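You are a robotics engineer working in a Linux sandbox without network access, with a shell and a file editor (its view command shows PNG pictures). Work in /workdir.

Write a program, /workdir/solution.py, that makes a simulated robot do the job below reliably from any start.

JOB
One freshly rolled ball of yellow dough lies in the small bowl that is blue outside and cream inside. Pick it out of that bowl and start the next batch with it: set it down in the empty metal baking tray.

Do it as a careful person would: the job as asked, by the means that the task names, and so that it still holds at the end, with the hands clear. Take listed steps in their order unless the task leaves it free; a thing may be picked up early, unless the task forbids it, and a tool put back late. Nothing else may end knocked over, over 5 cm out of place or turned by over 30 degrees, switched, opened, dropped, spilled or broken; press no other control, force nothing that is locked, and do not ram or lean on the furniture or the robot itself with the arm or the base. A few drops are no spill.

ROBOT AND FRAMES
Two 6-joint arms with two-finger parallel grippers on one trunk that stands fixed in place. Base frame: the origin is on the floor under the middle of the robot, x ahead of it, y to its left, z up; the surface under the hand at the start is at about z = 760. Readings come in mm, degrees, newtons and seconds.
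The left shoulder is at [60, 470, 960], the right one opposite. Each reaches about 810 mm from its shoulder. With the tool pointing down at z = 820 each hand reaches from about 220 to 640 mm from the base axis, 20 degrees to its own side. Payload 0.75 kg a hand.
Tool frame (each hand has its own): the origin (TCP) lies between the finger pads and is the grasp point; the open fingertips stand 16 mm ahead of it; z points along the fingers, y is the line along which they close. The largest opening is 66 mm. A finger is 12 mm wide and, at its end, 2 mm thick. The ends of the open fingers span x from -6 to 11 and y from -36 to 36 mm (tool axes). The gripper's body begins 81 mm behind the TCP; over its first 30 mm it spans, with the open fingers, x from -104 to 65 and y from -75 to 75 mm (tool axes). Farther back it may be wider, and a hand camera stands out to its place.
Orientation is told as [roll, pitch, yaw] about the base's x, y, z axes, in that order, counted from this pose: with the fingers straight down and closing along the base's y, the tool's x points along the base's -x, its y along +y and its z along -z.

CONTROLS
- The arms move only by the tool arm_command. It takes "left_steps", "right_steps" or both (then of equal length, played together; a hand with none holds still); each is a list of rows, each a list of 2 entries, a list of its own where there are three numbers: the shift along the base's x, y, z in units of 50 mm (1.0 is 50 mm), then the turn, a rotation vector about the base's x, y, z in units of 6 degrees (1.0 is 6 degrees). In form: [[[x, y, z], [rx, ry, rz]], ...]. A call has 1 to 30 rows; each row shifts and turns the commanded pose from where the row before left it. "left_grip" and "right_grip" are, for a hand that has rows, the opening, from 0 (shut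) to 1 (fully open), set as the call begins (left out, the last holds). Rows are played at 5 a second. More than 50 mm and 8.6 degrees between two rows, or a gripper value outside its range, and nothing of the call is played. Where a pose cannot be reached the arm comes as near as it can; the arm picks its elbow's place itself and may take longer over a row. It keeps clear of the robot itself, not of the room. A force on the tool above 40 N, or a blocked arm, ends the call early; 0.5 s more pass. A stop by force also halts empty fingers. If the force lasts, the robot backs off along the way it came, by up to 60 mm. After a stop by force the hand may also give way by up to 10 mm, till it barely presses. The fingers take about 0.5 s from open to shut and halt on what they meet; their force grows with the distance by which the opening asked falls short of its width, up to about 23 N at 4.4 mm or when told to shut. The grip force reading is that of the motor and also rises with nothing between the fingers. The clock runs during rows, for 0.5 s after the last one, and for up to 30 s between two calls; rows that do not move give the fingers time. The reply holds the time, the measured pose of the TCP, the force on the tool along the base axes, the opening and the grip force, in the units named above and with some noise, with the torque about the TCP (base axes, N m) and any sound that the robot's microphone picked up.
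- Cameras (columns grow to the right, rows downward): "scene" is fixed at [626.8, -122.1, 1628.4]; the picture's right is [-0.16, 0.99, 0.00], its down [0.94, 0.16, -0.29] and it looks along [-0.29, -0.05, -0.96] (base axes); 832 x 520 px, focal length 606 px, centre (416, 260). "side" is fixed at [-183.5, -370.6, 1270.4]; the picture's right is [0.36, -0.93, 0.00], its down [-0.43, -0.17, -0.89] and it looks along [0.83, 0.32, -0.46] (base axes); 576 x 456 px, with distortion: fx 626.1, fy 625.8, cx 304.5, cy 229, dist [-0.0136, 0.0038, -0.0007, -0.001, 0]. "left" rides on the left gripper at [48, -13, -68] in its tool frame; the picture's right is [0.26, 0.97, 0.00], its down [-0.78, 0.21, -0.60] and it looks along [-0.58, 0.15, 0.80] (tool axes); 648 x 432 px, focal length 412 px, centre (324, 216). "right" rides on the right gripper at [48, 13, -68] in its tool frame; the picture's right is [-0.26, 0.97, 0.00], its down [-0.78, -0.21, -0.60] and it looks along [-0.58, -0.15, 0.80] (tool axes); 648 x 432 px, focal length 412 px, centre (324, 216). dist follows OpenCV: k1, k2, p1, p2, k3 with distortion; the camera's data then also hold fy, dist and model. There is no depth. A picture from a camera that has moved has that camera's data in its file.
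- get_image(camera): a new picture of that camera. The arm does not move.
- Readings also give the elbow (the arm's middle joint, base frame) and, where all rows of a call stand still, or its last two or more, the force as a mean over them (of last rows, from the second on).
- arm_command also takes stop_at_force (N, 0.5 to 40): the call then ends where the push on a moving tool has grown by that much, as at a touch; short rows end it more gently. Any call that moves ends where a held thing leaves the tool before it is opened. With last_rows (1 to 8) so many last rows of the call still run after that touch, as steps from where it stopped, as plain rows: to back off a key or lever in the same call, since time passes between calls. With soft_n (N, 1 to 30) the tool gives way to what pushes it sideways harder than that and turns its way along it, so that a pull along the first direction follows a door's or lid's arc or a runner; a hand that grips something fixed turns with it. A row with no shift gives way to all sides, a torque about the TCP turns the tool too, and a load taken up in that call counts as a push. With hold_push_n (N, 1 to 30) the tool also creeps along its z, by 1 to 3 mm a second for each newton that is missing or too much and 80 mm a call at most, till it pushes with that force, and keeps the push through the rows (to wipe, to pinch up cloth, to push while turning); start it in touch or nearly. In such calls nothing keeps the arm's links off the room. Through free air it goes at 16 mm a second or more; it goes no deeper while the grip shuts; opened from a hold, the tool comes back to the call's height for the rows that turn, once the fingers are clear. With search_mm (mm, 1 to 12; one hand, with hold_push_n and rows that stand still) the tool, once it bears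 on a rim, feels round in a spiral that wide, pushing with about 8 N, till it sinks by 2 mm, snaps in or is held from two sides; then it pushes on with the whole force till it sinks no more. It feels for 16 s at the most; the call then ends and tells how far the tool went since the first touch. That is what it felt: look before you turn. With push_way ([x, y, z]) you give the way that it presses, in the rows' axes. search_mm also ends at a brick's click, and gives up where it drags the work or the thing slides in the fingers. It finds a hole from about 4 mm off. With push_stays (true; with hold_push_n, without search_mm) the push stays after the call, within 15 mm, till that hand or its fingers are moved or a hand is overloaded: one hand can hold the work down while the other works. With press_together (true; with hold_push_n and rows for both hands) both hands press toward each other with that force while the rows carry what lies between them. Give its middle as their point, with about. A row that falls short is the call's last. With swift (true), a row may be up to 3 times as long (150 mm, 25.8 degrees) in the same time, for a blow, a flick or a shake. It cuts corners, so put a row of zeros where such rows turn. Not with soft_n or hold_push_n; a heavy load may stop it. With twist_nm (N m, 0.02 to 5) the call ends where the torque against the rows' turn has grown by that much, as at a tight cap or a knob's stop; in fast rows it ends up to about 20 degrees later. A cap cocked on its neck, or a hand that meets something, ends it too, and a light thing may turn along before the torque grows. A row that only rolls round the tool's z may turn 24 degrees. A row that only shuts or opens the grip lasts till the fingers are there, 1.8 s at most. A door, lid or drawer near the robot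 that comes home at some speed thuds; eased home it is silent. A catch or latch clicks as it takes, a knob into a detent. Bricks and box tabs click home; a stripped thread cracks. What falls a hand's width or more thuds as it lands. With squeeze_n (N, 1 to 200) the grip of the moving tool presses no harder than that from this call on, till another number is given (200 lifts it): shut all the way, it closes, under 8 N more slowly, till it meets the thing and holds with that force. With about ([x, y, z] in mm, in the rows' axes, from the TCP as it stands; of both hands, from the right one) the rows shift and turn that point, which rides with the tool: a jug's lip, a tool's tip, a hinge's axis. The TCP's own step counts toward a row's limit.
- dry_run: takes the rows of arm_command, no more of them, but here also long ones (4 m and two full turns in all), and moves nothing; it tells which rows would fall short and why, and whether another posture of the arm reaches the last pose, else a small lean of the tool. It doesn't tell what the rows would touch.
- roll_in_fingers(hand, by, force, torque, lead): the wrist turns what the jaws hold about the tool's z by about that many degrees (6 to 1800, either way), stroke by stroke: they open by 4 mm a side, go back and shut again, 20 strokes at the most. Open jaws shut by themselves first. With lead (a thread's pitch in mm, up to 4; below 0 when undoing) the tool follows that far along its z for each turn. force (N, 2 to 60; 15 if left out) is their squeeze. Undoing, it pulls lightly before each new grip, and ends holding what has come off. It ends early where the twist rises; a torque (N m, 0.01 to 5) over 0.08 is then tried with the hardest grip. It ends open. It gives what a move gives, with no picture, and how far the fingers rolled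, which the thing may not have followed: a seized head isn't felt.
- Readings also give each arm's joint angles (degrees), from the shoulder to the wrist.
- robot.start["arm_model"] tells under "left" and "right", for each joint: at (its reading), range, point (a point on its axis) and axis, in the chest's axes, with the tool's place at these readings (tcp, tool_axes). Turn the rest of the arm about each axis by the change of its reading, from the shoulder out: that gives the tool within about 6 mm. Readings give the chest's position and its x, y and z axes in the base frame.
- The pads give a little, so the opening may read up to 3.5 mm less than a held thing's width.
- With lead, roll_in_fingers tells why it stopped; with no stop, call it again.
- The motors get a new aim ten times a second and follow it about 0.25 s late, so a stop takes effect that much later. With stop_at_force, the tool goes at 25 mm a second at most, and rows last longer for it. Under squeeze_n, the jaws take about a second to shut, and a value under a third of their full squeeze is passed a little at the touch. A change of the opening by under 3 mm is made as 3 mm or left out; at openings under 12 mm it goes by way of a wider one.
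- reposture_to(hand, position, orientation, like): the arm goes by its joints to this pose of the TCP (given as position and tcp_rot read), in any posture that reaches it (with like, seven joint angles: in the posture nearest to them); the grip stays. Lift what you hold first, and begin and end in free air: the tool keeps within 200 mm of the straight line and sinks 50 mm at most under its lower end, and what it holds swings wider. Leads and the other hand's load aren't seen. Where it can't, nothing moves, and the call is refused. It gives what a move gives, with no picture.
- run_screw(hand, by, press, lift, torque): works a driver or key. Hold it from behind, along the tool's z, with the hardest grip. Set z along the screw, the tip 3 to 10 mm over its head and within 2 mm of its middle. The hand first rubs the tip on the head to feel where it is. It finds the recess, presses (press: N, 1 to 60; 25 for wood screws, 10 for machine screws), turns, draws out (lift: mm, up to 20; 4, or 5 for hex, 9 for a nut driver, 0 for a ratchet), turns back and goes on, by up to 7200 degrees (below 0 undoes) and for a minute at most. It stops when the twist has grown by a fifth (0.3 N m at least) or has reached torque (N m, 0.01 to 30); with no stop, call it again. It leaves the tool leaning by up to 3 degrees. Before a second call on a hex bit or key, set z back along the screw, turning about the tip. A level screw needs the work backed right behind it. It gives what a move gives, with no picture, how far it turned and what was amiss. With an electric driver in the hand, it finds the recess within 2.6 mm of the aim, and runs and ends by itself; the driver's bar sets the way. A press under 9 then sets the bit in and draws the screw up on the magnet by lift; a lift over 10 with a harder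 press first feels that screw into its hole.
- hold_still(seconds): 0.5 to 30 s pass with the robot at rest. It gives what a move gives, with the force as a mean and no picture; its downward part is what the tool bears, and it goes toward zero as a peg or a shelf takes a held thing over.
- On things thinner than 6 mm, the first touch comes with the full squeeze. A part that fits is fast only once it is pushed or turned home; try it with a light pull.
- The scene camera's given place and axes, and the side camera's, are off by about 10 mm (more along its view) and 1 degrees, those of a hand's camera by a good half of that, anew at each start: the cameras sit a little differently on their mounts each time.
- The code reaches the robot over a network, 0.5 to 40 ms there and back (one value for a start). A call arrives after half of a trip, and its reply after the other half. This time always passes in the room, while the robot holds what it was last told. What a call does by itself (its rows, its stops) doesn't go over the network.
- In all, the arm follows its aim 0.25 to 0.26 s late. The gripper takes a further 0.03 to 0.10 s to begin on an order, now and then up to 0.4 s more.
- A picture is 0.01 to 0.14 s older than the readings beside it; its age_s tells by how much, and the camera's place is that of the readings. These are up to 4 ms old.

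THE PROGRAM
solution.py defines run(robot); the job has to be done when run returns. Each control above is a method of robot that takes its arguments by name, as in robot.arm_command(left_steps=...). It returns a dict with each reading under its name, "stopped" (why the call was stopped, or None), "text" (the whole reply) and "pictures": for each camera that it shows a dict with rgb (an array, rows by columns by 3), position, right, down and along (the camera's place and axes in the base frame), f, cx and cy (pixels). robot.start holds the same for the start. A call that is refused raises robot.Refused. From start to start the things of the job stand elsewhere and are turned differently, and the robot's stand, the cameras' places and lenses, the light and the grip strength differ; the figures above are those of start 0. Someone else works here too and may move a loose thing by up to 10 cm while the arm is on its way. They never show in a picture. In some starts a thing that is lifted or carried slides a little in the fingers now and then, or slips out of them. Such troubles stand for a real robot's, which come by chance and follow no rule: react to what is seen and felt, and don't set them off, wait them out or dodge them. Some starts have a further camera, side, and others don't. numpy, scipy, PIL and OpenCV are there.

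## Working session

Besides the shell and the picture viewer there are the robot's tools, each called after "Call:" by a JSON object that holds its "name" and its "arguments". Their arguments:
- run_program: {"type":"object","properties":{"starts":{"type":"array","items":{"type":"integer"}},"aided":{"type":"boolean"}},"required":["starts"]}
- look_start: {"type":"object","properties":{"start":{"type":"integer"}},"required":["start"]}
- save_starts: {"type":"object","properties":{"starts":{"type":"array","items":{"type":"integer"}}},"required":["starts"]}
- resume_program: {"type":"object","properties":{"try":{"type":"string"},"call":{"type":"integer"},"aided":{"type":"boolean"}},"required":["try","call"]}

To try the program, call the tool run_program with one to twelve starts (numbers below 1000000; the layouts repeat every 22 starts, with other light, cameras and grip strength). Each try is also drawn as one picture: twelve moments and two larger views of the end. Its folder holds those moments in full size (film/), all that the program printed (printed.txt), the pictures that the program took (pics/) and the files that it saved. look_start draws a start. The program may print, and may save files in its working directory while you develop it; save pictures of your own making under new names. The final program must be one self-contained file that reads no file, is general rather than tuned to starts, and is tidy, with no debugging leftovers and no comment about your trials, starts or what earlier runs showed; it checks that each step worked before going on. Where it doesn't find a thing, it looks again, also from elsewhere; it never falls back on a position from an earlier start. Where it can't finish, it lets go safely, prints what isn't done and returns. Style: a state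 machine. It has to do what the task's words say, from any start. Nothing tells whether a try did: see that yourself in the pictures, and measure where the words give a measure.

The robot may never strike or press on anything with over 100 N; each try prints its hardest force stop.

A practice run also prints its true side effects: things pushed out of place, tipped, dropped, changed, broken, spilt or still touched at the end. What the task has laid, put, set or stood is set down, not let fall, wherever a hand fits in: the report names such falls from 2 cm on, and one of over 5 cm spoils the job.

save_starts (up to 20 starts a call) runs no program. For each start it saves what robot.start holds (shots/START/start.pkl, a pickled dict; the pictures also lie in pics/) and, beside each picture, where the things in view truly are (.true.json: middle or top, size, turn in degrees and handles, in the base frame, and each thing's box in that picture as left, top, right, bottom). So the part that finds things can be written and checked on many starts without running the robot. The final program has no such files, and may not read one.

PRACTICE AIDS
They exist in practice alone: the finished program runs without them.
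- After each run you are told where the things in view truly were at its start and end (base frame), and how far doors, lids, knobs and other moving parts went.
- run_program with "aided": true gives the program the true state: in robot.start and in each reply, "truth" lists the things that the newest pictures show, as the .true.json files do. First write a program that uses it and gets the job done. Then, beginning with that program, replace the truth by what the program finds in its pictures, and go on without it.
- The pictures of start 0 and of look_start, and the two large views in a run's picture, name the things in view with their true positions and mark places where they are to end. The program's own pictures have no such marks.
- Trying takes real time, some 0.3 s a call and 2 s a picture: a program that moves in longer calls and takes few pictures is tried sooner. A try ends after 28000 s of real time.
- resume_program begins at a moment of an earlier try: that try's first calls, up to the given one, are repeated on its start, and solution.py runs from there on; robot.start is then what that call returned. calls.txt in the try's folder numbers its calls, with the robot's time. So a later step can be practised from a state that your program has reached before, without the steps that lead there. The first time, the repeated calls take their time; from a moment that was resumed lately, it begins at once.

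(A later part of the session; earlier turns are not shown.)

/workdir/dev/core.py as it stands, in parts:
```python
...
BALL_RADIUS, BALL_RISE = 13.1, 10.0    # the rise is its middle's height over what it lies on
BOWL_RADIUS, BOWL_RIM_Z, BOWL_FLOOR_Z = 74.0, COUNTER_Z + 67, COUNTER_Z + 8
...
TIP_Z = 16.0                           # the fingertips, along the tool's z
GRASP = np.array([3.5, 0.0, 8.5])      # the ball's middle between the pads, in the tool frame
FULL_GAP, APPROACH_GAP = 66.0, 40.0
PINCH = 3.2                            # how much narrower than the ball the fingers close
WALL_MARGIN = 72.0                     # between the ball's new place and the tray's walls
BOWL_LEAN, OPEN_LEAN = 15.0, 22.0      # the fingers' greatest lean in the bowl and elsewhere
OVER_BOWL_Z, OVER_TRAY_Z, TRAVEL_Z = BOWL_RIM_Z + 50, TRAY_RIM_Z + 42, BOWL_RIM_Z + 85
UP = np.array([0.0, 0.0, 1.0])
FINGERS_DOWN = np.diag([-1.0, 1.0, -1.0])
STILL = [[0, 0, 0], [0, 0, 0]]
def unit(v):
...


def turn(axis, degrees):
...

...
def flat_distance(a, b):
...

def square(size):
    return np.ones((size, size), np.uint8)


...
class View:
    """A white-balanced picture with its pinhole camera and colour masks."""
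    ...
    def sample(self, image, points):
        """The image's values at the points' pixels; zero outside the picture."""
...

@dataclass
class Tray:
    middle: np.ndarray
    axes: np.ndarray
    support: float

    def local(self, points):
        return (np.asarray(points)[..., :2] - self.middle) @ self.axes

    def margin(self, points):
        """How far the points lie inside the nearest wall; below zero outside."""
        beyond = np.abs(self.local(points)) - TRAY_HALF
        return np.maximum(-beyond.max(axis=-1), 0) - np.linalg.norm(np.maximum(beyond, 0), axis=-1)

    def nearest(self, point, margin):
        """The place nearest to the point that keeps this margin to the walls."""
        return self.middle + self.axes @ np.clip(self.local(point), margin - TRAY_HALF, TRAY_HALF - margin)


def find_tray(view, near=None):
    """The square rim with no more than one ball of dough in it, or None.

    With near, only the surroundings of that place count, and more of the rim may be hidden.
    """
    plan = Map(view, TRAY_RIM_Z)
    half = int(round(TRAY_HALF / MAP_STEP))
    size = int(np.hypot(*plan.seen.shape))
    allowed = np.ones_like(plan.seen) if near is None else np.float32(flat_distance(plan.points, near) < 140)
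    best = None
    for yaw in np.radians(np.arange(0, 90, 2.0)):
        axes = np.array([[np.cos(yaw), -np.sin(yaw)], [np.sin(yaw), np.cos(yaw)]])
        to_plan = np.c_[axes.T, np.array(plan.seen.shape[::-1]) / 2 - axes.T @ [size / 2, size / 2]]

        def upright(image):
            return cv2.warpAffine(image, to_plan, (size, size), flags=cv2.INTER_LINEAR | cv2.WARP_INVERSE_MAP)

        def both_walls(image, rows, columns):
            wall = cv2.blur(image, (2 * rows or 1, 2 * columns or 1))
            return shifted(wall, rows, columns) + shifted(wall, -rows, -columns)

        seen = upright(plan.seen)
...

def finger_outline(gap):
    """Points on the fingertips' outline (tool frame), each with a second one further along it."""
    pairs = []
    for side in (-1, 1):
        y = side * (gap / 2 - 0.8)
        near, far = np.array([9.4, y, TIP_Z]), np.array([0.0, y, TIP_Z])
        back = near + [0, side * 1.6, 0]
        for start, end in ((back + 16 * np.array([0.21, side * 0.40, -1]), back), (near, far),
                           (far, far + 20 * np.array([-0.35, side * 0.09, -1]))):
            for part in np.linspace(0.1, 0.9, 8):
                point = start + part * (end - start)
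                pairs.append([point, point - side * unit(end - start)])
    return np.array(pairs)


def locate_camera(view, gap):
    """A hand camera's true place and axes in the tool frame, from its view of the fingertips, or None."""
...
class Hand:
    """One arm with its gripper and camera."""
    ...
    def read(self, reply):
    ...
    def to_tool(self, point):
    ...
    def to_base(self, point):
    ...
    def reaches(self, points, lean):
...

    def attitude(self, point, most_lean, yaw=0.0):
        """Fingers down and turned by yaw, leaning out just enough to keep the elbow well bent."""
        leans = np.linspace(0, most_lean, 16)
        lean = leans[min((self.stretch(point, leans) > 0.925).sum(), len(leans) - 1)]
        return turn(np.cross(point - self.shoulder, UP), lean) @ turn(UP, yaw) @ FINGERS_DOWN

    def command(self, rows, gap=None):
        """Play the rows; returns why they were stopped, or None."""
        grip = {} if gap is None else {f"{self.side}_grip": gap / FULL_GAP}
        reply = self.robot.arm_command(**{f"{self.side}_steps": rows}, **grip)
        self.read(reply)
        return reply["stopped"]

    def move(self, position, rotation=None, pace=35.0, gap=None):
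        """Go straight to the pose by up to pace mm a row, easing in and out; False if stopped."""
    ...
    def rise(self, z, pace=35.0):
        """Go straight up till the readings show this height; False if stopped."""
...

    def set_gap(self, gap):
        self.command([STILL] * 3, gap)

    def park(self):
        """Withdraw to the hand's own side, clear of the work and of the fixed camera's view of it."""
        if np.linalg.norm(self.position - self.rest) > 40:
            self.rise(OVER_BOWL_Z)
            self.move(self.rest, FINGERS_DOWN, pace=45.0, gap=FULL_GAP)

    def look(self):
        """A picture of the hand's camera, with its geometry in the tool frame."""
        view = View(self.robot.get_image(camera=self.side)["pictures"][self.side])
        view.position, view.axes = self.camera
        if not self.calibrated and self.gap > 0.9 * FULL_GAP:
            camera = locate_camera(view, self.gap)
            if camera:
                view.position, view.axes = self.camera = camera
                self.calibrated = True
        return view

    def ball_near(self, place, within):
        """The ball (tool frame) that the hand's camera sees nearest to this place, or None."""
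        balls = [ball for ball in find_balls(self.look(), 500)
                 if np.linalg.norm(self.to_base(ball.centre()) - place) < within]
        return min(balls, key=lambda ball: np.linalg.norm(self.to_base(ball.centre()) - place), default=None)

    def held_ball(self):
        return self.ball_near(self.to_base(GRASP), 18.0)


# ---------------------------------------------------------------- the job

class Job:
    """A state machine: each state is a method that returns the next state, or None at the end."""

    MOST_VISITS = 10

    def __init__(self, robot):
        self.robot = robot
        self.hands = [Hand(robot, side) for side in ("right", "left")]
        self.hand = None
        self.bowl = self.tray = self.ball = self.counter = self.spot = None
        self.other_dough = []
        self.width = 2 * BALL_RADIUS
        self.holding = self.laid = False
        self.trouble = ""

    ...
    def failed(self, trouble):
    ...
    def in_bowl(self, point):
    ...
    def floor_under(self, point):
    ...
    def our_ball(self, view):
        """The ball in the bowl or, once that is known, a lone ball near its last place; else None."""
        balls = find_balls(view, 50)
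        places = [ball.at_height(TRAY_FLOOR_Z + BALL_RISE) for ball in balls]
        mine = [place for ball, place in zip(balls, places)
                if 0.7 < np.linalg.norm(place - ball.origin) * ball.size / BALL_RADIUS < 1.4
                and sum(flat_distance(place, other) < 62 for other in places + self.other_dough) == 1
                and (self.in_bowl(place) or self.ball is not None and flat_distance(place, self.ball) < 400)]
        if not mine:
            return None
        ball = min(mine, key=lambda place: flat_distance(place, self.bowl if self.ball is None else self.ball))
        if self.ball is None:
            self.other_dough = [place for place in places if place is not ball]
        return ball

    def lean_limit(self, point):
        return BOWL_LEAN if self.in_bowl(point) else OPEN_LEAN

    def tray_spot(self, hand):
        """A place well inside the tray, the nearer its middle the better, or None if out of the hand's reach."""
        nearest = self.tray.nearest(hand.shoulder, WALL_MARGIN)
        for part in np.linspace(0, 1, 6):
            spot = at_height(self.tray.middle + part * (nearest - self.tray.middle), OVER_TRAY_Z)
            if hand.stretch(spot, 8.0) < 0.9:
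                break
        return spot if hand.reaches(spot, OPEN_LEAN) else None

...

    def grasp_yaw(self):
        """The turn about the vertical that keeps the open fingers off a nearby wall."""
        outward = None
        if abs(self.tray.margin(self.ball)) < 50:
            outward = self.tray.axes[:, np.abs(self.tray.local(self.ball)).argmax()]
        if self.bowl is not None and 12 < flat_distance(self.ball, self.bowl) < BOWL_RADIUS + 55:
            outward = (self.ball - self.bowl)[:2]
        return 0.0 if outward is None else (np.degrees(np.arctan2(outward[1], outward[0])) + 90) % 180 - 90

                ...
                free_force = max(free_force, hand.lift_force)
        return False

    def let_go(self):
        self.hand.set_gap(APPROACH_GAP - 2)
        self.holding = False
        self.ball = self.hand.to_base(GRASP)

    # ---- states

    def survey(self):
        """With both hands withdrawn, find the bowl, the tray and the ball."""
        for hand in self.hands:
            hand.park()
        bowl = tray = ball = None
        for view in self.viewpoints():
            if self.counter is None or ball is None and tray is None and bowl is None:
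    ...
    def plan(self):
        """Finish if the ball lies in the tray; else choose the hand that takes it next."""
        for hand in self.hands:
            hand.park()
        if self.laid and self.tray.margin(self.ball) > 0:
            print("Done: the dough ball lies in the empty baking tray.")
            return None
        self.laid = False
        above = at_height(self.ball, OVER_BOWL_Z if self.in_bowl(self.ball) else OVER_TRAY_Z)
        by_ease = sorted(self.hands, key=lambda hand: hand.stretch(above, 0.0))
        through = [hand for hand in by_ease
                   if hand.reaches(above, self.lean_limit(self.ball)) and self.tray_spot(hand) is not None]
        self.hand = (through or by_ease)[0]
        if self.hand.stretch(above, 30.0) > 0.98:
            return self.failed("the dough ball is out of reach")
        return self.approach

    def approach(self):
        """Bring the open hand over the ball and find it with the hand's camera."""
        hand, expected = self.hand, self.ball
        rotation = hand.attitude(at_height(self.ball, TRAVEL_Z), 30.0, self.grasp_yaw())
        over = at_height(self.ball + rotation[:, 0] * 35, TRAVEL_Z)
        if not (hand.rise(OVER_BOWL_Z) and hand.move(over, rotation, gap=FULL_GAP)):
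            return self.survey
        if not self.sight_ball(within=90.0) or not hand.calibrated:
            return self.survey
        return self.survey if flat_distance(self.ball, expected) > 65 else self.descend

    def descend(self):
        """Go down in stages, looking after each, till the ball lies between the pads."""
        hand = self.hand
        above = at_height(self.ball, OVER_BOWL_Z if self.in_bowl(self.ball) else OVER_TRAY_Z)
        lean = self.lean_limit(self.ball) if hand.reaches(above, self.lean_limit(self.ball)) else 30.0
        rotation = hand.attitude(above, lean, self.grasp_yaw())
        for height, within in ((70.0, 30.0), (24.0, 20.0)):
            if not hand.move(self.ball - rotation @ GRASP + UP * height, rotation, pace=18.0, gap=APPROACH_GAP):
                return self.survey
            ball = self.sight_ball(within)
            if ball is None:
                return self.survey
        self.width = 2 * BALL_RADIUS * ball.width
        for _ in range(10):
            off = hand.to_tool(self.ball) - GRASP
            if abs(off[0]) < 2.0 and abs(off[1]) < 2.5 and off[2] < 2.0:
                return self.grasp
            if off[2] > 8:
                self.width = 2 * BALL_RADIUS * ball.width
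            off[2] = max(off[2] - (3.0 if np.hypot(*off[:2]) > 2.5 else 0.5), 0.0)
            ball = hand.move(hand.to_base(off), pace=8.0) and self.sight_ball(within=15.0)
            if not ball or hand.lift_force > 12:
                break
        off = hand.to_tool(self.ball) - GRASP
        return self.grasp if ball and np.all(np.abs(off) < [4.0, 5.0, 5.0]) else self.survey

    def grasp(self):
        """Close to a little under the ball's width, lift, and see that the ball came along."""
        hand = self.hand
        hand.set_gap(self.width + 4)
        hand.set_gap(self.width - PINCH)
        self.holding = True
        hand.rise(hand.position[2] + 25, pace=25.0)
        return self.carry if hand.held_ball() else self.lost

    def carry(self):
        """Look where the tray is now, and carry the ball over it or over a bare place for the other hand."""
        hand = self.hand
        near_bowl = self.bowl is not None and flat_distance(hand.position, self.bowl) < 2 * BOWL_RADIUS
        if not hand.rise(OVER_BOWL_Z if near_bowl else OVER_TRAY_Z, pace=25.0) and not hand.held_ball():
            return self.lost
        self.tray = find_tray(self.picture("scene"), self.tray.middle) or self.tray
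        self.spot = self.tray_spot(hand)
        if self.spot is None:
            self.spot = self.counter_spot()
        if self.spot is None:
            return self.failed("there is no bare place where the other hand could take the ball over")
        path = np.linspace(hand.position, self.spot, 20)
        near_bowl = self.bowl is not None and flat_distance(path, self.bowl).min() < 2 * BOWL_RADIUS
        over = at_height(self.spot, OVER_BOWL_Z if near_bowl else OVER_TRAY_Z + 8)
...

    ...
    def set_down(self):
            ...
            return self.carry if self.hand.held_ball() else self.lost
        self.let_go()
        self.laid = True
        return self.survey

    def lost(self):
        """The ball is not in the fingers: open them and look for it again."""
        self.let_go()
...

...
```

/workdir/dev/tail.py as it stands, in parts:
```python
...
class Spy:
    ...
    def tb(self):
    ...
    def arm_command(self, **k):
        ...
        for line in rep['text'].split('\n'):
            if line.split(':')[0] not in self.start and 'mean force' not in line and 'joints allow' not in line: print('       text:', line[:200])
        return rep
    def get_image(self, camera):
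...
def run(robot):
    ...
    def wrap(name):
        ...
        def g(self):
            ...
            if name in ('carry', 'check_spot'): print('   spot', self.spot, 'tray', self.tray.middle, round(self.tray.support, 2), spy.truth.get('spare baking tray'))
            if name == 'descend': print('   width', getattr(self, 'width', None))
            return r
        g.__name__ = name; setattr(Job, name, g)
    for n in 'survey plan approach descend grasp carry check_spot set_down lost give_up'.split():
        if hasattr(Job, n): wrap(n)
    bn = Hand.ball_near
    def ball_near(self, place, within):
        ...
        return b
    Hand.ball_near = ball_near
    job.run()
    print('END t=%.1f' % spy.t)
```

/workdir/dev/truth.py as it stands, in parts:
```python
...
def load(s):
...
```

```bash
cd /workdir && python3 - <<'EOF'
p='dev/core.py'; s=open(p).read()
def swap(start, end, new):
    global s
    a=s.index(start); b=s.index(end,a); s=s[:a]+new+s[b:]
def rep(old,new):
    global s
    assert s.count(old)==1,(old,s.count(old)); s=s.replace(old,new)

rep("GRASP = np.array([3.5, 0.0, 8.5]) ","GRASP = np.array([3.5, 0.0, 9.0]) ")
rep("BOWL_LEAN, OPEN_LEAN = 15.0, 22.0      # the fingers' greatest lean in the bowl and elsewhere",
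    "BOWL_LEAN, OPEN_LEAN = 6.0, 22.0       # the fingers' lean that is planned with, in the bowl and elsewhere")
rep('''def square(size):''','''def azimuth(v):
    return np.degrees(np.arctan2(v[1], v[0]))


def square(size):''')

swap("@dataclass\nclass Ball:", "def finger_outline", '''@dataclass
class Ball:
    """A ball's oval outline, seen from origin along ray."""
    origin: np.ndarray
    ray: np.ndarray
    long_axis: np.ndarray
    size: float     # the mean radius, as an angle (radians)
    oval: float     # the long axis over the short one

    def centre(self):
        return self.origin + self.ray * BALL_RADIUS / np.sin(self.size)

    def at_height(self, z):
        return self.origin + self.ray * (z - self.origin[2]) / min(self.ray[2], -1e-3)

    def width(self, direction, place):
        """The extent along this direction, given the ball's place."""
        share = (unit(direction - (direction @ self.ray) * self.ray) @ self.long_axis) ** 2
        diameter = 2 * np.linalg.norm(place - self.origin) * np.sin(self.size)
        return diameter * np.sqrt(share * self.oval + (1 - share) / self.oval)

    def level_axis(self):
        """The level direction in which the ball is longest."""
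        return self.long_axis - self.ray * self.long_axis[2] / self.ray[2]


def fit_ball(view, pixels):
    """Fit an ellipse to these edge pixels; None if they show too little of one."""
    rays = view.rays(pixels)
    middle = unit(rays.mean(axis=0))
    across = unit(view.axes[0] - (view.axes[0] @ middle) * middle)
    plane = np.array([across, np.cross(middle, across)])
    flat = rays @ plane.T / (rays @ middle)[:, None]
    scale = np.linalg.norm(flat, axis=1).mean()
    noise = 0.02 + 0.5 / (view.focal * scale)

    def misfit(shape):
        a, b = shape[3:]
        rounded = (flat / scale - shape[:2]) @ [[1 - a, -b], [-b, 1 + a]] / np.sqrt(1 - a * a - b * b)
        return np.r_[(np.linalg.norm(rounded, axis=1) - shape[2]) / noise, shape[3:] / 0.05]

    fit = least_squares(misfit, [0, 0, 1, 0, 0], loss="soft_l1", bounds=([-2, -2, 0, -0.6, -0.6], [2, 2, 3, 0.6, 0.6]))
    offsets = (flat / scale - fit.x[:2])[np.abs(fit.fun[:-2]) < 2.5]
    stretch, angle = np.hypot(*fit.x[3:]), np.arctan2(fit.x[4], fit.x[3]) / 2
    if len(np.unique(azimuth(offsets.T) // 20)) < 9 or stretch > 0.45:
        return None
    return Ball(view.position, unit(middle + scale * fit.x[:2] @ plane), [np.cos(angle), np.sin(angle)] @ plane,
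                np.arctan(scale * fit.x[2]), (1 + stretch) / (1 - stretch))


def find_balls(view, least_radius):
    """The round yellow things in a picture; edges against the robot or the frame are left out."""
    black = ((view.value < 0.33) & ~view.yellow).astype(np.uint8)
    hidden = cv2.dilate(cv2.erode(black, square(5)), square(11))
    hidden[:2] = hidden[-2:] = hidden[:, :2] = hidden[:, -2:] = 1
    yellow = cv2.morphologyEx(view.yellow.astype(np.uint8), cv2.MORPH_CLOSE, square(3))
    depth = cv2.distanceTransform(yellow, cv2.DIST_L2, cv2.DIST_MASK_PRECISE)
    labels = cv2.connectedComponents(yellow)[1]
    balls = []
    for label in np.unique(labels[depth >= least_radius]):
        blob = labels == label
        # Keep what a disc of half the blob's radius reaches: the dough's glow on a finger is thinner.
        radius = depth[blob].max() / 2
        outside = np.uint8(~blob | (depth <= radius))
        body = blob & (cv2.distanceTransform(outside, cv2.DIST_L2, cv2.DIST_MASK_PRECISE) <= radius + 1)
        contour = max(cv2.findContours(np.uint8(body), cv2.RETR_EXTERNAL, cv2.CHAIN_APPROX_NONE)[0], key=len)[:, 0]
        pixels = contour[hidden[contour[:, 1], contour[:, 0]] == 0]
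        if len(pixels) >= 12:
            balls.append(fit_ball(view, pixels))
    return [ball for ball in balls if ball]


''')

swap("    def attitude(self", "    def command(self", '''    def attitude(self, point, most_lean, closing=None):
        """Fingers down, leaning out just enough to keep the elbow well bent.

        They close along the given direction or else across the arm, which is where its joints err least.
        """
        out = point - self.shoulder
        yaw = azimuth(out) + (0 if closing is None else (azimuth(closing) - azimuth(out)) % 180 - 90)
        leans = np.linspace(0, most_lean, 16)
        lean = leans[min((self.stretch(point, leans) > 0.925).sum(), len(leans) - 1)]
        return turn(np.cross(out, UP), lean) @ turn(UP, yaw) @ FINGERS_DOWN

''')
swap("    def set_gap(self", "    def park(self", '''    def nudge(self, up, gap=None):
        """Shift the command up or down and let the arm come to rest; False if stopped."""
        return not self.command([[[0, 0, up / 50], [0, 0, 0]], STILL, STILL], gap)

''')
swap("    def look(self", "# ---------------------------------------------------------------- the job", '''    def look(self):
        """A picture of the hand's camera, placed by the fingertips that it shows."""
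        reply = self.robot.get_image(camera=self.side)
        view = View(reply["pictures"][self.side])
        view.position, view.axes = self.camera
        if not self.calibrated and self.gap > 0.9 * FULL_GAP:
            camera = locate_camera(view, self.gap)
            self.camera, self.calibrated = camera or self.camera, camera is not None
        view.position, view.axes = self.to_base(self.camera[0]), self.camera[1] @ self.rotation.T
        return view

    def ball_near(self, place, within):
        """The ball that the hand's camera sees nearest to this place, or None."""
        def distance(ball):
            return np.linalg.norm(ball.centre() - place)

        return min((ball for ball in find_balls(self.look(), 10) if distance(ball) < within), key=distance, default=None)

    def holds_ball(self):
        """Whether the hand's camera shows dough between the pads, at a first or a second look."""
        between = np.array([[self.to_base(GRASP + [x, 0, z]) for x in range(-5, 6)] for z in range(-3, 6)])
        for _ in range(2):
            view = self.look()
            if view.sample(view.yellow, between).mean() > 0.4:
                return True
        return False


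''')
rep("find_balls(view, 50)","find_balls(view, 3.5)")
rep("        self.width = 2 * BALL_RADIUS\n","        self.outline = None\n        self.lowest = -np.inf\n")

swap("    def grasp_yaw(self", "    # ---- states", '''    def closing_line(self):
        """The way to close: along a nearby wall, else along a dented ball's length; None if it is free."""
        if self.bowl is not None and 12 < flat_distance(self.ball, self.bowl) < BOWL_RADIUS + 55:
            return np.cross(self.ball - self.bowl, UP)
        if abs(self.tray.margin(self.ball)) < 50:
            return self.tray.axes[:, np.abs(self.tray.local(self.ball)).argmin()]
        return self.outline.level_axis() if self.outline.oval > 1.17 else None

    def sight_ball(self, within):
        """Update the ball's place from the hand's camera, by its size and by the surface that it lies on."""
        ball = self.hand.ball_near(self.ball, within)
        if ball is None:
            return False
        by_size, by_floor = ball.centre(), ball.at_height(self.floor_under(self.ball) + BALL_RISE)
        place = (by_size + by_floor) / 2 if np.linalg.norm(by_floor - by_size) < 25 else by_size
        if self.in_bowl(self.ball):
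            self.bowl = self.bowl + at_height(place - self.ball, 0)
        self.ball, self.outline = place, ball
        return True

    def lower_to_floor(self):
        """Step down till the surface holds the hand back; False if that is not felt where it should be."""
        hand = self.hand
        touch = self.floor_under(hand.position) + TIP_Z
        if not hand.move(at_height(hand.position, touch + 16), pace=10.0):
            return False
        free_forces = [max(hand.lift_force, SLIDING_FORCE)]
        for _ in range(16):
            height = hand.position[2]
            if not hand.nudge(-2.5):
                return False
            if height - hand.position[2] > 1.5:
                free_forces.append(hand.lift_force)
            elif hand.lift_force > np.median(free_forces) + 1.6:
                return hand.position[2] < touch + 18
        return False

    def let_go(self):
        """Take the weight off the fingertips and open them just enough."""
        self.hand.nudge(6.0)
        self.hand.nudge(0.0, gap=self.hand.gap + 9)
        self.holding = False
        self.ball = self.hand.to_base(GRASP)

''')
rep("WALL_MARGIN = 72.0 ","SLIDING_FORCE = 5.0                    # the upward force (N) that the joints' friction shows on the way down\nWALL_MARGIN = 72.0 ")

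swap("    def approach(self", "    def carry(self", '''    def approach(self):
        """Bring the open hand over the ball and find it with the hand's camera."""
        hand, expected = self.hand, self.ball
        rotation = hand.attitude(at_height(self.ball, TRAVEL_Z), 30.0)
        over = at_height(self.ball + rotation[:, 0] * 35, TRAVEL_Z)
        if not (hand.rise(OVER_BOWL_Z) and hand.move(over, rotation, gap=FULL_GAP)):
            return self.survey
        if not self.sight_ball(within=90.0) or not hand.calibrated:
            return self.survey
        self.lowest = -np.inf
        return self.survey if flat_distance(self.ball, expected) > 65 else self.descend

    def descend(self):
        """Go down in stages, looking after each, till the fingertips stand just over the ball."""
        hand = self.hand
        rotation = hand.attitude(self.above_ball(), self.grasp_lean(hand), self.closing_line())
        for height, within in ((70.0, 35.0), (24.0, 25.0)):
            place = self.ball - rotation @ GRASP + UP * height
            if not (hand.move(place, rotation, pace=18.0, gap=APPROACH_GAP) and self.sight_ball(within)):
                return self.survey
        return self.straddle

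    def straddle(self):
        """Steer by the hand's camera till the ball lies between the pads, with the fingertips off the surface."""
        hand = self.hand
        free_force = max(hand.lift_force, SLIDING_FORCE + 0.5)
        for _ in range(10):
            off = hand.to_tool(self.ball) - GRASP
            depth = min(off[2], hand.position[2] - self.lowest)
            centred = abs(off[0]) < 2.0 and abs(off[1]) < 2.5
            if centred and depth < 1.5:
                return self.grasp
            off[2] = max(depth - (0.5 if centred else 4.0), 0.0)
            if not (hand.move(hand.to_base(off), pace=8.0) and self.sight_ball(within=20.0)):
                return self.survey
            if hand.lift_force > free_force + 2:
                self.lowest = hand.position[2] + 3
                return self.descend
        return self.descend

    def grasp(self):
        """Close to a little under the ball's width, lift, and see that the ball came along."""
        hand = self.hand
        width = self.outline.width(hand.rotation[:, 1], self.ball)
        hand.nudge(3.0, gap=width + 4)
        hand.nudge(0.0, gap=width - PINCH)
        self.holding = True
        height = self.above_ball()[2]
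        if not hand.rise(height, pace=25.0):
            hand.rise(height, pace=25.0)
        return self.carry if hand.holds_ball() else self.lost

''')
swap("    def lean_limit(self", "    def tray_spot(self", '''    def above_ball(self):
        return at_height(self.ball, OVER_BOWL_Z if self.in_bowl(self.ball) else OVER_TRAY_Z)

    def picks_with_ease(self, hand):
        return hand.reaches(self.above_ball(), BOWL_LEAN if self.in_bowl(self.ball) else OPEN_LEAN)

    def grasp_lean(self, hand):
        """The most that the fingers may lean; in the bowl, no more than it takes to reach the ball."""
        if not self.in_bowl(self.ball):
            return 30.0
        return next((lean for lean in np.arange(BOWL_LEAN, 30) if hand.reaches(self.above_ball(), lean)), 30.0)

''')
swap("        above = at_height(self.ball, OVER_BOWL_Z if self.in_bowl(self.ball) else OVER_TRAY_Z)\n        by_ease", "        return self.approach", '''        by_ease = sorted(self.hands, key=lambda hand: hand.stretch(self.above_ball(), 0.0))
        all_the_way = [hand for hand in by_ease if self.picks_with_ease(hand) and self.tray_spot(hand) is not None]
        self.hand = (all_the_way or by_ease)[0]
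        if self.hand.stretch(self.above_ball(), 30.0) > 0.98:
            return self.failed("the dough ball is out of reach")
''')
rep('''        near_bowl = self.bowl is not None and flat_distance(hand.position, self.bowl) < 2 * BOWL_RADIUS
        if not hand.rise(OVER_BOWL_Z if near_bowl else OVER_TRAY_Z, pace=25.0) and not hand.held_ball():
            return self.lost
''','')
s=s.replace("held_ball()","holds_ball()")
rep('''        self.let_go()
        return self.survey

    def give_up''','''        self.holding = False
        self.ball = self.hand.position
        return self.survey

    def give_up''')
rep('''"""The ball is not in the fingers: open them and look for it again."""''','''"""The ball is not in the fingers: look for it again, around the hand's place."""''')
open(p,'w').write(s)

p='dev/tail.py'; s=open(p).read()
rep("'survey plan approach descend grasp","'survey plan approach descend straddle grasp")
rep("            if name == 'descend': print('   width', getattr(self, 'width', None))\n","")
swap("    bn = Hand.ball_near","    job.run()",'''    sb = Job.sight_ball
    def sight_ball(self, within):
        ok = sb(self, within); h = self.hand; b = self.outline
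        print('      see#%d' % spy.n, ok and 'tool %s size %s w %.1f oval %.2f axis %.0f base %s' % (h.to_tool(self.ball), h.to_tool(b.centre())[2:], b.width(h.rotation[:, 1], self.ball), b.oval, azimuth(b.level_axis()) % 180, self.ball), spy.tb())
        return ok
    Job.sight_ball = sight_ball
    hb = Hand.holds_ball
    def holds_ball(self):
        ok = hb(self); print('      holds#%d' % spy.n, ok, spy.tb()); return ok
    Hand.holds_ball = holds_ball
''')
rep("and 'joints allow' not in line","and 'joints allow' not in line and 'stops so far' not in line and 'stopped in' not in line")
open(p,'w').write(s)
EOF
cat dev/core.py dev/tail.py > solution.py
cat > /tmp/a.py <<'EOF'
import sys; sys.path.insert(0,'dev')
import json, cv2, glob, time, numpy as np
from core import *
from PIL import Image
np.set_printoptions(precision=1,suppress=True)
def pic(p):
    d=json.load(open(p.replace('.png','.json'))); d['rgb']=np.array(Image.open(p).convert('RGB')); return d
for run in ('runs/008_start1','runs/008_start9'):
  for p in sorted(glob.glob(run+'/pics/*_left.png')+glob.glob(run+'/pics/*_right.png'))[2:24]:
    v=View(pic(p)); t=time.process_time(); B=find_balls(v,10); t=time.process_time()-t
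    b=max(B,key=lambda b:b.size,default=None)
    print(p[5:],len(B),'%.2fs'%t, b and (b.centre(),round(b.oval,2),round(azimuth(b.level_axis())%180)))
EOF
python3 /tmp/a.py
```

```text
008_start1/pics/005_right.png 6 0.06s (array([ 407.5, -334.2,  766.2]), np.float64(1.08), 3)
008_start1/pics/008_right.png 4 0.04s (array([ 404.9, -334.5,  767.3]), np.float64(1.09), 1)
008_start1/pics/010_right.png 1 0.01s (array([ 404.7, -335.3,  767.4]), np.float64(1.09), 3)
008_start1/pics/012_right.png 1 0.01s (array([ 404.7, -336.9,  767.5]), np.float64(1.08), 8)
008_start1/pics/014_right.png 1 0.01s (array([ 404.6, -336.9,  767.8]), np.float64(1.08), 7)
008_start1/pics/019_right.png 1 0.01s (array([ 396.9, -341.8,  783.9]), np.float64(1.23), 174)
008_start1/pics/025_right.png 1 0.01s (array([473.1, -77.7, 804.8]), np.float64(1.17), 175)
008_start1/pics/034_right.png 2 0.02s (array([474.9, -73.8, 759.5]), np.float64(1.17), 178)
008_start1/pics/036_right.png 1 0.01s (array([472.3, -75.1, 762.6]), np.float64(1.16), 177)
008_start1/pics/038_right.png 1 0.01s (array([472.7, -76.3, 763. ]), np.float64(1.16), 177)
008_start1/pics/041_right.png 1 0.01s (array([472.8, -77. , 763.1]), np.float64(1.15), 177)
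008_start1/pics/043_right.png 1 0.01s (array([473.2, -77.3, 762.7]), np.float64(1.15), 177)
008_start1/pics/049_right.png 1 0.01s (array([472.2, -83.6, 760. ]), np.float64(1.42), 171)
008_start1/pics/057_right.png 2 0.04s (array([475.9, -80.3, 753.4]), np.float64(1.43), 173)
008_start1/pics/059_right.png 1 0.01s (array([472.6, -81.8, 758.3]), np.float64(1.43), 172)
008_start1/pics/061_right.png 1 0.01s (array([472.8, -82.6, 760. ]), np.float64(1.43), 171)
008_start1/pics/064_right.png 1 0.01s (array([473.3, -83.6, 760.7]), np.float64(1.42), 171)
008_start1/pics/066_right.png 1 0.01s (array([473.7, -83.6, 760.4]), np.float64(1.42), 171)
008_start1/pics/072_right.png 1 0.01s (array([466.7, -91.3, 794.7]), np.float64(1.34), 171)
008_start1/pics/077_right.png 1 0.01s (array([474.2, -72.1, 819.4]), np.float64(1.45), 173)
008_start9/pics/006_right.png 6 0.04s (array([408.9, -36. , 780.4]), np.float64(1.09), 6)
008_start9/pics/008_right.png 1 0.02s (array([404.2, -34.4, 780.1]), np.float64(1.1), 3)
008_start9/pics/010_right.png 1 0.01s (array([401.3, -33.7, 779.6]), np.float64(1.1), 4)
008_start9/pics/013_right.png 1 0.01s (array([399.4, -33.4, 780.2]), np.float64(1.08), 6)
008_start9/pics/015_right.png 1 0.01s (array([399.3, -33.4, 780. ]), np.float64(1.08), 6)
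008_start9/pics/021_right.png 1 0.01s (array([396. , -42.4, 810. ]), np.float64(1.32), 177)
008_start9/pics/027_right.png 1 0.01s (array([289.6,  46.5, 836. ]), np.float64(1.32), 177)
008_start9/pics/046_left.png 5 0.04s (array([285. ,  41.4, 763.9]), np.float64(1.57), 8)
008_start9/pics/048_left.png 1 0.01s (array([284.4,  39.2, 769.8]), np.float64(1.53), 9)
008_start9/pics/050_left.png 1 0.01s (array([285.2,  38.4, 771.3]), np.float64(1.54), 8)
008_start9/pics/053_left.png 1 0.01s (array([285.2,  38. , 771.6]), np.float64(1.5), 7)
008_start9/pics/059_left.png 1 0.01s (array([282.8,  47.5, 767.3]), np.float64(1.85), 178)
008_start9/pics/067_left.png 4 0.04s (array([283.7,  50.8, 757. ]), np.float64(1.88), 178)
008_start9/pics/069_left.png 1 0.01s (array([282.4,  47.4, 766.2]), np.float64(1.85), 178)
008_start9/pics/071_left.png 1 0.01s (array([282.7,  46.7, 767.8]), np.float64(1.81), 178)
008_start9/pics/073_left.png 1 0.01s (array([283.3,  46.6, 768.7]), np.float64(1.8), 178)
008_start9/pics/076_left.png 1 0.01s (array([283.3,  46.6, 768.7]), np.float64(1.8), 178)
008_start9/pics/078_left.png 1 0.01s (array([283.1,  46.4, 769. ]), np.float64(1.8), 178)
008_start9/pics/082_left.png 1 0.01s (array([279. ,  49.6, 770.8]), np.float64(1.88), 4)
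008_start9/pics/092_left.png 3 0.04s (array([279.6,  53. , 757.8]), np.float64(2.06), 3)
008_start9/pics/097_left.png 4 0.04s (array([279.6,  53.3, 757.7]), np.float64(2.06), 3)
008_start9/pics/101_left.png 4 0.05s (array([279.6,  53.2, 757.8]), np.float64(2.07), 3)
```

Call:
{"name": "run_program", "arguments": {"starts": [1,5,6,9], "aided": true}}

```text
start 1: the program ran to its end; ended at 46 s after 38 calls; force stops 0; side effects: none; picture: runs/009_start1/film.png
truly, at the start (base frame, mm): dough ball middle [400.0, -340.0, 778.0]; spare baking tray top [530.0, -24.0, 763.0], turned -12.0 degrees; small bowl middle [400.0, -340.0, 794.0], turned -90.0 degrees; dough ball middle [650.0, -366.0, 774.0]; dough ball middle [662.0, -409.0, 773.0]; dough ball middle [661.0, -461.0, 774.0]; dough ball middle [614.0, -552.0, 773.0]; tray of dough balls middle [666.0, -474.0, 774.0], turned -87.0 degrees; dough ball middle [661.0, -505.0, 772.0]; spare baking tray middle [530.0, -24.0, 774.0], turned -12.0 degrees; dough ball middle [697.0, -406.0, 772.0]; dough ball middle [699.0, -367.0, 774.0]; dough ball middle [702.0, -447.0, 773.0]; dough ball middle [661.0, -555.0, 774.0]; dough ball middle [707.0, -503.0, 773.0]; dough ball middle [740.0, -360.0, 773.0]
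truly, at the end (base frame, mm): dough ball middle [469.0, -80.0, 772.0]; spare baking tray top [530.0, -24.0, 763.0], turned -12.0 degrees; small bowl middle [400.0, -340.0, 794.0], turned -90.0 degrees; dough ball middle [614.0, -552.0, 773.0]
.7 6.7] gap 40.0
      see#13 tool [ 2.5 -0.  11.8] size [12.6] w 25.6 oval 1.07 axis 171 base [ 399.2 -340.1  777.2] T [ 400. -340.  778.] top+13 ext [28. 25.]
    #14 16.1 r [ 401.2 -340.2  787.1] rot [ 0.  -0.4 21.2] F [-2.7 -1.2  6.2] gap 40.0
      see#15 tool [1.7 0.8 9.6] size [10.2] w 25.8 oval 1.07 axis 166 base [ 399.4 -340.   777.5] T [ 400. -340.  778.] top+13 ext [28. 25.]
[grasp] t=16.1 #15
    #16 17.3 r [ 400.9 -340.4  786.4] rot [ 0.  -0.5 21.7] F [4.6 2.4 2.7] gap 30.1
    #17 18.5 r [ 400.5 -340.9  786.2] rot [ 0.  -0.4 21.7] F [6.1 2.8 1.4] gap 23.0
    #18 20.2 r [ 396.2 -343.2  870.9] rot [ 0.   1.4 21.7] F [ -0.5   0.2 -11.3] gap 23.0
    #19 20.9 r [ 396.1 -342.9  884.6] rot [ 0.   1.4 21.8] F [ -1.2  -0.9 -10.2] gap 23.0
      holds#20 True T [ 396. -344.  875.] top+15 ext [27. 25.]
[carry] t=20.9 #20
    #22 26.2 r [465.  -83.7 888.5] rot [-0.1 -5.7 43.1] F [-18.  -17.2  -2.8] gap 23.0
    #23 28.1 r [467.3 -81.5 824.5] rot [-0.1 -5.  44. ] F [2.3 1.2 4.8] gap 23.0
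      holds#24 True T [468. -82. 814.] top+14 ext [25. 25.]
   spot [463.8 -83.9 829. ] tray [531.7 -43.1] 0.89 [530.0, -24.0, 774.0]
[check_spot] t=28.1 #24
   spot [463.8 -83.9 829. ] tray [532.2 -44.5] 0.69 [530.0, -24.0, 774.0]
[set_down] t=28.1 #25
    #26 31.0 r [466.9 -81.6 795.6] rot [-0.1 -5.  44. ] F [4.1 3.1 5. ] gap 23.0
    #27 32.1 r [466.8 -82.  792.4] rot [-0.1 -5.  44. ] F [0.9 1.5 5.3] gap 23.0
    #28 33.3 r [466.4 -82.6 790. ] rot [-0.1 -4.8 44. ] F [-1.2 -0.9  5. ] gap 23.0
    #29 34.4 r [465.8 -83.1 786. ] rot [-0.1 -4.5 44. ] F [-8.5 -7.7  4.6] gap 23.0
    #30 35.5 r [466.8 -82.2 785.4] rot [-0.1 -4.8 44. ] F [-1.7 -1.5  5.1] gap 23.0
    #31 36.7 r [466.4 -82.5 782. ] rot [ 0.  -4.7 44. ] F [-3.8 -3.8  5. ] gap 23.0
    #32 37.8 r [466.7 -82.4 781.1] rot [ 0.  -4.8 44. ] F [-5.8 -5.1  7.3] gap 23.0
    #33 39.0 r [466.5 -82.6 781.2] rot [ 0.  -4.7 44. ] F [-11.4 -10.1   3. ] gap 23.0
    #34 40.2 r [466.7 -82.9 782.2] rot [-0.1 -4.5 44. ] F [-15.8 -15.7   2.6] gap 32.0
[survey] t=40.2 #34
    #35 41.5 r [465.3 -84.4 858. ] rot [ 0.1 -2.  44. ] F [-0.6 -0.6 -8.4] gap 32.0
    #36 42.5 r [466.2 -83.5 886.3] rot [ 0.1 -2.  44. ] F [-0.2 -0.6 -9.2] gap 32.0
    #37 45.6 r [ 274.8 -418.7 1027. ] rot [-0.4 -2.4  0.2] F [11.7  4.1  4.1] gap 65.9
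   bowl [ 392. -360.  827.] ball [467.3 -99.3 773. ] tray (array([531.7, -43.1]), 0.89) T [469. -80. 772.] top+14 ext [25. 26.]
[plan] t=45.6 #38
Done: the dough ball lies in the empty baking tray.
END t=45.6

start 5: the program ran to its end; ended at 88 s after 71 calls; force stops 0; side effects: none; picture: runs/009_start5/film.png
truly, at the start (base frame, mm): dough ball middle [400.0, -140.0, 778.0]; spare baking tray top [535.0, 143.0, 763.0], turned 5.0 degrees; small bowl middle [400.0, -140.0, 794.0], turned -90.0 degrees; spare baking tray middle [535.0, 143.0, 774.0], turned 5.0 degrees; dough ball middle [650.0, -166.0, 774.0]; dough ball middle [662.0, -210.0, 773.0]; dough ball middle [661.0, -261.0, 774.0]; dough ball middle [614.0, -353.0, 773.0]; tray of dough balls middle [666.0, -275.0, 774.0], turned -87.0 degrees; dough ball middle [661.0, -305.0, 772.0]; dough ball middle [699.0, -167.0, 774.0]; dough ball middle [697.0, -206.0, 772.0]
truly, at the end (base frame, mm): dough ball middle [529.0, 165.0, 771.0]; spare baking tray top [535.0, 144.0, 763.0], turned 5.0 degrees; small bowl middle [400.0, -141.0, 794.0], turned -90.0 degrees; dough ball middle [614.0, -353.0, 773.0]
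 -0.8 -59.5] F [ 2.5 -2.6  4.6] gap 39.9
      see#46 tool [ 3.4 -0.   9.8] size [11.] w 27.1 oval 1.11 axis 38 base [320.8  25.2 768.8] T [320.  18. 770.] top+13 ext [26. 24.]
[grasp] t=56.8 #46
    #47 58.0 l [322.1  22.7 778.1] rot [  0.2  -0.8 -59.5] F [0.3 0.7 2.2] gap 31.2
    #48 59.2 l [322.1  22.8 777.8] rot [  0.2  -0.7 -59.5] F [-0.4  1.3  2.4] gap 23.9
    #49 60.5 l [317.8  28.9 815.9] rot [  0.2   2.  -59.5] F [ 0.8  0.5 -8.7] gap 23.9
    #50 61.5 l [318.8  27.  836.7] rot [  0.2   1.9 -59.6] F [ 0.6 -2.6 -7.4] gap 23.9
      holds#51 True T [316.  23. 828.] top+14 ext [22. 23.]
[carry] t=61.5 #51
    #53 66.7 l [526.7 160.3 857.6] rot [ -0.2  -3.8 -32.9] F [-19.1  12.5  -0.3] gap 23.9
    #54 68.0 l [527.3 166.4 822.7] rot [ -0.1  -1.4 -32.8] F [-11.6   6.7   3.5] gap 23.9
      holds#55 True T [527. 163. 812.] top+14 ext [17. 20.]
   spot [527.2 166.6 829. ] tray [542.6 154.1] 0.8 [535.0, 143.0, 774.0]
[check_spot] t=68.0 #55
   spot [527.2 166.6 829. ] tray [544.9 156.7] 0.69 [535.0, 143.0, 774.0]
[set_down] t=68.0 #56
    #57 70.6 l [529.1 165.8 797.4] rot [ -0.1  -1.8 -32.8] F [ 0.6 -1.3  4.4] gap 23.9
    #58 71.8 l [529.3 165.8 794.6] rot [ -0.1  -1.9 -32.7] F [ 1.3 -1.9  5. ] gap 23.9
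    #59 72.9 l [529.6 165.7 791. ] rot [ -0.1  -1.9 -32.7] F [ 3.  -2.2  4.9] gap 23.9
    #60 74.0 l [528.7 166.2 788.8] rot [ -0.1  -1.9 -32.7] F [ 3.  -2.5  4.6] gap 23.9
    #61 75.2 l [528.1 166.6 785.8] rot [ -0.1  -1.7 -32.7] F [-2.2  1.3  4.8] gap 23.9
    #62 76.3 l [528.3 166.6 782.4] rot [ -0.1  -1.7 -32.7] F [-4.1  2.6  4.3] gap 23.9
    #63 77.5 l [528.6 166.6 781.1] rot [ -0.1  -1.8 -32.7] F [-3.7  1.9  4.6] gap 23.9
    #64 78.6 l [529.3 166.1 779.3] rot [ -0.1  -2.  -32.7] F [ 2.2 -1.9  5.2] gap 23.9
    #65 79.7 l [529.3 166.3 778. ] rot [ -0.1  -2.  -32.7] F [-0.7  0.7  7. ] gap 23.9
    #66 80.9 l [528.9 166.5 778.1] rot [ -0.1  -1.8 -32.9] F [-7.2  4.2  2.5] gap 23.9
    #67 82.7 l [528.6 165.8 778.3] rot [ -0.1  -1.9 -32.9] F [ 9.2 -6.6  1.3] gap 33.1
[survey] t=82.7 #67
    #68 84.2 l [525.  169.8 862.1] rot [  0.1   0.8 -33. ] F [-0.2 -0.5 -6.8] gap 33.1
    #69 84.9 l [526.8 168.5 884.3] rot [  0.1   0.8 -33. ] F [ 0.5 -1.2 -7.8] gap 33.1
    #70 87.9 l [ 277.   417.8 1027.6] rot [ 0.  -2.4  0.2] F [10.2 -3.2  3.4] gap 66.1
   bowl [ 404. -126.  827.] ball [535.3 181.  773. ] tray (array([540.9, 156.4]), 0.74) T [529. 165. 771.] top+14 ext [25. 25.]
[plan] t=87.9 #71
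Done: the dough ball lies in the empty baking tray.
END t=87.9

start 6: the program ran to its end; ended at 92 s after 78 calls; force stops 0; side effects: none; picture: runs/009_start6/film.png
truly, at the start (base frame, mm): dough ball middle [400.0, -40.0, 778.0]; spare baking tray top [546.0, 291.0, 763.0], turned 96.0 degrees; small bowl middle [400.0, -40.0, 794.0], turned -90.0 degrees; spare baking tray middle [546.0, 291.0, 774.0], turned 96.0 degrees; dough ball middle [650.0, -66.0, 774.0]; dough ball middle [662.0, -109.0, 773.0]; dough ball middle [661.0, -161.0, 774.0]; dough ball middle [614.0, -252.0, 773.0]; dough ball middle [699.0, -67.0, 774.0]; tray of dough balls middle [666.0, -174.0, 774.0], turned -87.0 degrees; dough ball middle [697.0, -106.0, 772.0]; dough ball middle [661.0, -205.0, 772.0]; dough ball middle [702.0, -147.0, 773.0]; dough ball middle [661.0, -255.0, 774.0]; dough ball middle [740.0, -60.0, 773.0]
truly, at the end (base frame, mm): dough ball middle [550.0, 298.0, 772.0]; spare baking tray top [546.0, 293.0, 763.0], turned 96.0 degrees; spare baking tray middle [546.0, 293.0, 774.0], turned 96.0 degrees; countertop oven timer dial middle [643.0, 659.0, 1025.0], turned to 0.0 degrees (shut 0.0, open 270.0)
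truly, parts that move: countertop oven timer dial turns from 0 (shut) to 270 (open) degrees: 0 at the start, 0 to 0 on the way, 0 at the end
  0.    0.  -62.3] F [-7.8 17.   6.2] gap 40.0
      see#53 tool [2.7 0.3 6.1] size [6.2] w 27.5 oval 1.11 axis 32 base [284.1  48.1 769.9] T [281.  41. 770.] top+13 ext [26. 23.]
[grasp] t=59.9 #53
    #54 61.1 l [285.7  44.2 776.9] rot [  0.1  -0.2 -62.2] F [-7.  15.   2.5] gap 32.0
    #55 62.4 l [285.6  43.6 777.4] rot [ -0.1  -0.2 -62.1] F [-6.5 12.7  2.5] gap 24.0
    #56 63.8 l [282.6  48.6 817.1] rot [ -0.1   2.1 -62.2] F [-0.6  0.3 -8.6] gap 24.0
    #57 64.7 l [283.5  47.5 836.9] rot [ -0.1   2.1 -62.2] F [-1.   0.7 -8.8] gap 24.0
      holds#58 True T [278.  44. 829.] top+14 ext [23. 25.]
[carry] t=64.7 #58
    #60 67.7 l [284.3  45.8 878.4] rot [ -0.1   2.1 -62.2] F [ 0.1  0.2 -9.5] gap 24.0
    #61 71.8 l [550.  291.6 896.1] rot [  0.2  -2.2 -19.9] F [-20.4   7.3  -2.4] gap 24.0
    #62 73.8 l [552.9 295.9 824.9] rot [  0.1  -0.8 -19.2] F [ 3.6 -1.6  5. ] gap 24.0
      holds#63 True T [551. 294. 817.] top+14 ext [21. 22.]
   spot [551.1 297.5 829. ] tray [551.1 297.5] 0.83 [546.0, 291.0, 774.0]
[check_spot] t=73.8 #63
   spot [551.1 297.5 829. ] tray [549.  303.6] 0.73 [546.0, 291.0, 774.0]
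[set_down] t=73.8 #64
    #65 76.5 l [552.5 296.8 794.4] rot [  0.1  -0.7 -19. ] F [ 3.  -1.8  5.4] gap 24.0
    #66 77.6 l [551.9 297.3 789.1] rot [  0.1  -0.4 -19.1] F [-4.6  1.2  4.5] gap 24.0
    #67 78.7 l [551.6 297.5 787.3] rot [  0.1  -0.3 -19.1] F [-4.3  1.1  4.9] gap 24.0
    #68 79.8 l [551.7 297.7 784.9] rot [  0.1  -0.4 -19.1] F [-3.4  0.6  5.1] gap 24.0
    #69 81.0 l [552.8 297.9 783.1] rot [  0.1  -0.6 -19.1] F [ 0.5 -0.8  4.9] gap 24.0
    #70 82.1 l [552.3 297.7 780.9] rot [  0.1  -0.5 -19.1] F [-1.2  0.1  5.1] gap 24.0
    #71 83.2 l [552.5 298.1 778.9] rot [  0.1  -0.4 -19.1] F [-6.2  2.1  6.4] gap 24.0
    #72 84.3 l [553.  298.  778.8] rot [  0.1  -0.6 -19.1] F [ 1.4 -0.7 10.3] gap 24.0
    #73 85.4 l [552.9 298.  778.8] rot [  0.   -0.6 -19.1] F [ 0.8 -1.5  3.9] gap 24.0
    #74 86.8 l [552.4 296.6 779.1] rot [ -0.1  -0.6 -19.3] F [ 6.2 -3.5  3.6] gap 32.8
[survey] t=86.8 #74
    #75 88.3 l [545.6 299.3 861.4] rot [  0.    2.4 -19. ] F [-0.1 -1.9 -8.2] gap 33.0
    #76 89.0 l [547.1 299.2 885.3] rot [  0.1   2.3 -18.9] F [ 0.1 -0.4 -8.6] gap 33.0
    #77 91.5 l [ 278.7  419.  1025.1] rot [ 0.  -2.4 -0.4] F [11.1 -3.7  3.7] gap 66.0
   bowl [396. -30. 827.] ball [555.6 309.1 773. ] tray (array([549.4, 299.7]), 0.8) T [550. 298. 772.] top+14 ext [20. 23.]
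[plan] t=91.5 #78
Done: the dough ball lies in the empty baking tray.
END t=91.5

start 9: the program ran to its end; ended at 118 s after 91 calls; force stops 0; side effects: none; picture: runs/009_start9/film.png
truly, at the start (base frame, mm): dough ball middle [400.0, -40.0, 778.0]; spare baking tray top [545.0, 286.0, 763.0], turned -87.0 degrees; small bowl middle [400.0, -40.0, 794.0], turned -90.0 degrees; spare baking tray middle [545.0, 286.0, 774.0], turned -87.0 degrees; dough ball middle [650.0, -66.0, 774.0]; dough ball middle [662.0, -110.0, 773.0]; dough ball middle [661.0, -161.0, 774.0]; dough ball middle [614.0, -253.0, 773.0]; tray of dough balls middle [666.0, -175.0, 774.0], turned -87.0 degrees; dough ball middle [661.0, -205.0, 772.0]; dough ball middle [699.0, -67.0, 774.0]; dough ball middle [697.0, -106.0, 772.0]
truly, at the end (base frame, mm): dough ball middle [551.0, 264.0, 775.0]; spare baking tray top [544.0, 284.0, 763.0], turned -87.0 degrees; spare baking tray middle [544.0, 284.0, 774.0], turned -87.0 degrees
 ] F [-2.2  4.6  4.8] gap 39.6
      see#66 tool [1.5 1.1 8.3] size [7.2] w 27.0 oval 1.04 axis 53 base [288.8  39.4 771.1] T [287.  36. 773.] top+11 ext [23. 26.]
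[grasp] t=85.2 #66
    #67 86.5 l [289.3  37.1 779. ] rot [  0.3  -0.6 -61.9] F [ 0.5 -1.5  3.2] gap 30.6
    #68 87.6 l [289.1  37.1 778.8] rot [  0.2  -0.5 -61.9] F [-2.2  2.7  2.5] gap 23.6
    #69 89.0 l [285.5  44.6 817.2] rot [  0.2   1.9 -61.8] F [-0.4  0.1 -8.4] gap 23.6
    #70 89.9 l [286.   43.7 837.8] rot [  0.2   2.  -61.8] F [ 0.   0.1 -9.2] gap 23.6
      holds#71 True T [283.  43. 830.] top+12 ext [26. 26.]
[carry] t=89.9 #71
    #73 92.7 l [286.9  42.5 876.2] rot [  0.2   2.  -61.8] F [-0.4 -1.6 -8.4] gap 23.6
    #74 96.6 l [555.9 258.6 896.8] rot [  0.3  -2.6 -23. ] F [-20.2   8.1  -2.5] gap 23.6
    #75 98.6 l [555.9 264.9 824.7] rot [ -0.1  -0.1 -22.2] F [-1.8 -0.2  5.3] gap 23.6
      holds#76 True T [554. 264. 818.] top+12 ext [23. 18.]
   spot [555.3 265.7 829. ] tray [555.3 265.7] 0.57 [545.0, 286.0, 774.0]
[check_spot] t=98.6 #76
   spot [555.3 265.7 829. ] tray [553.3 265.6] 0.5 [545.0, 286.0, 774.0]
[set_down] t=98.6 #77
    #78 101.7 l [555.8 265.3 795.8] rot [ -0.1  -0.1 -22.2] F [ 1.3 -1.5  5.9] gap 23.6
    #79 102.9 l [555.5 265.9 791.9] rot [ -0.1  -0.1 -22.2] F [-3.   0.9  4.6] gap 23.6
    #80 104.0 l [556.  265.4 790.4] rot [ -0.1  -0.2 -22.2] F [ 2.5 -1.2  5.3] gap 23.6
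    #81 105.2 l [555.6 265.6 787.7] rot [ -0.1  -0.1 -22.2] F [-0.7 -0.1  4.9] gap 23.6
    #82 106.3 l [556.  265.5 785.9] rot [ -0.1  -0.2 -22.2] F [ 3.2 -1.4  5.4] gap 23.6
    #83 107.5 l [555.4 265.5 782.4] rot [ -0.1  -0.1 -22.2] F [ 1.2 -0.7  5.5] gap 23.6
    #84 108.6 l [556.  265.6 780.5] rot [ -0.1  -0.2 -22.2] F [ 2.6 -1.8  6. ] gap 23.6
    #85 109.8 l [556.  265.7 779.2] rot [ -0.1  -0.3 -22.3] F [ 7.  -3.2 10.1] gap 23.6
    #86 110.9 l [555.9 265.7 779.3] rot [ -0.1  -0.3 -22.3] F [ 7.1 -3.4  3.9] gap 23.6
    #87 112.5 l [556.2 266.2 779.5] rot [  0.   -0.3 -22.3] F [-0.5  0.9  0.9] gap 32.6
[survey] t=112.5 #87
    #88 114.1 l [551.4 268.4 861.8] rot [  0.    2.6 -22.3] F [ 1.  -0.4 -7.7] gap 32.8
    #89 114.8 l [553.3 267.8 885. ] rot [  0.    2.6 -22.3] F [ 0.5  0.  -8.1] gap 32.8
    #90 117.6 l [ 278.2  418.7 1028.2] rot [ 0.  -2.2 -0.1] F [10.8 -3.9  2.5] gap 65.6
   bowl [398. -50. 827.] ball [554.6 243.1 773. ] tray (array([549.7, 263.5]), 0.63) T [551. 264. 775.] top+12 ext [24. 17.]
[plan] t=117.6 #91
Done: the dough ball lies in the empty baking tray.
END t=117.6
```

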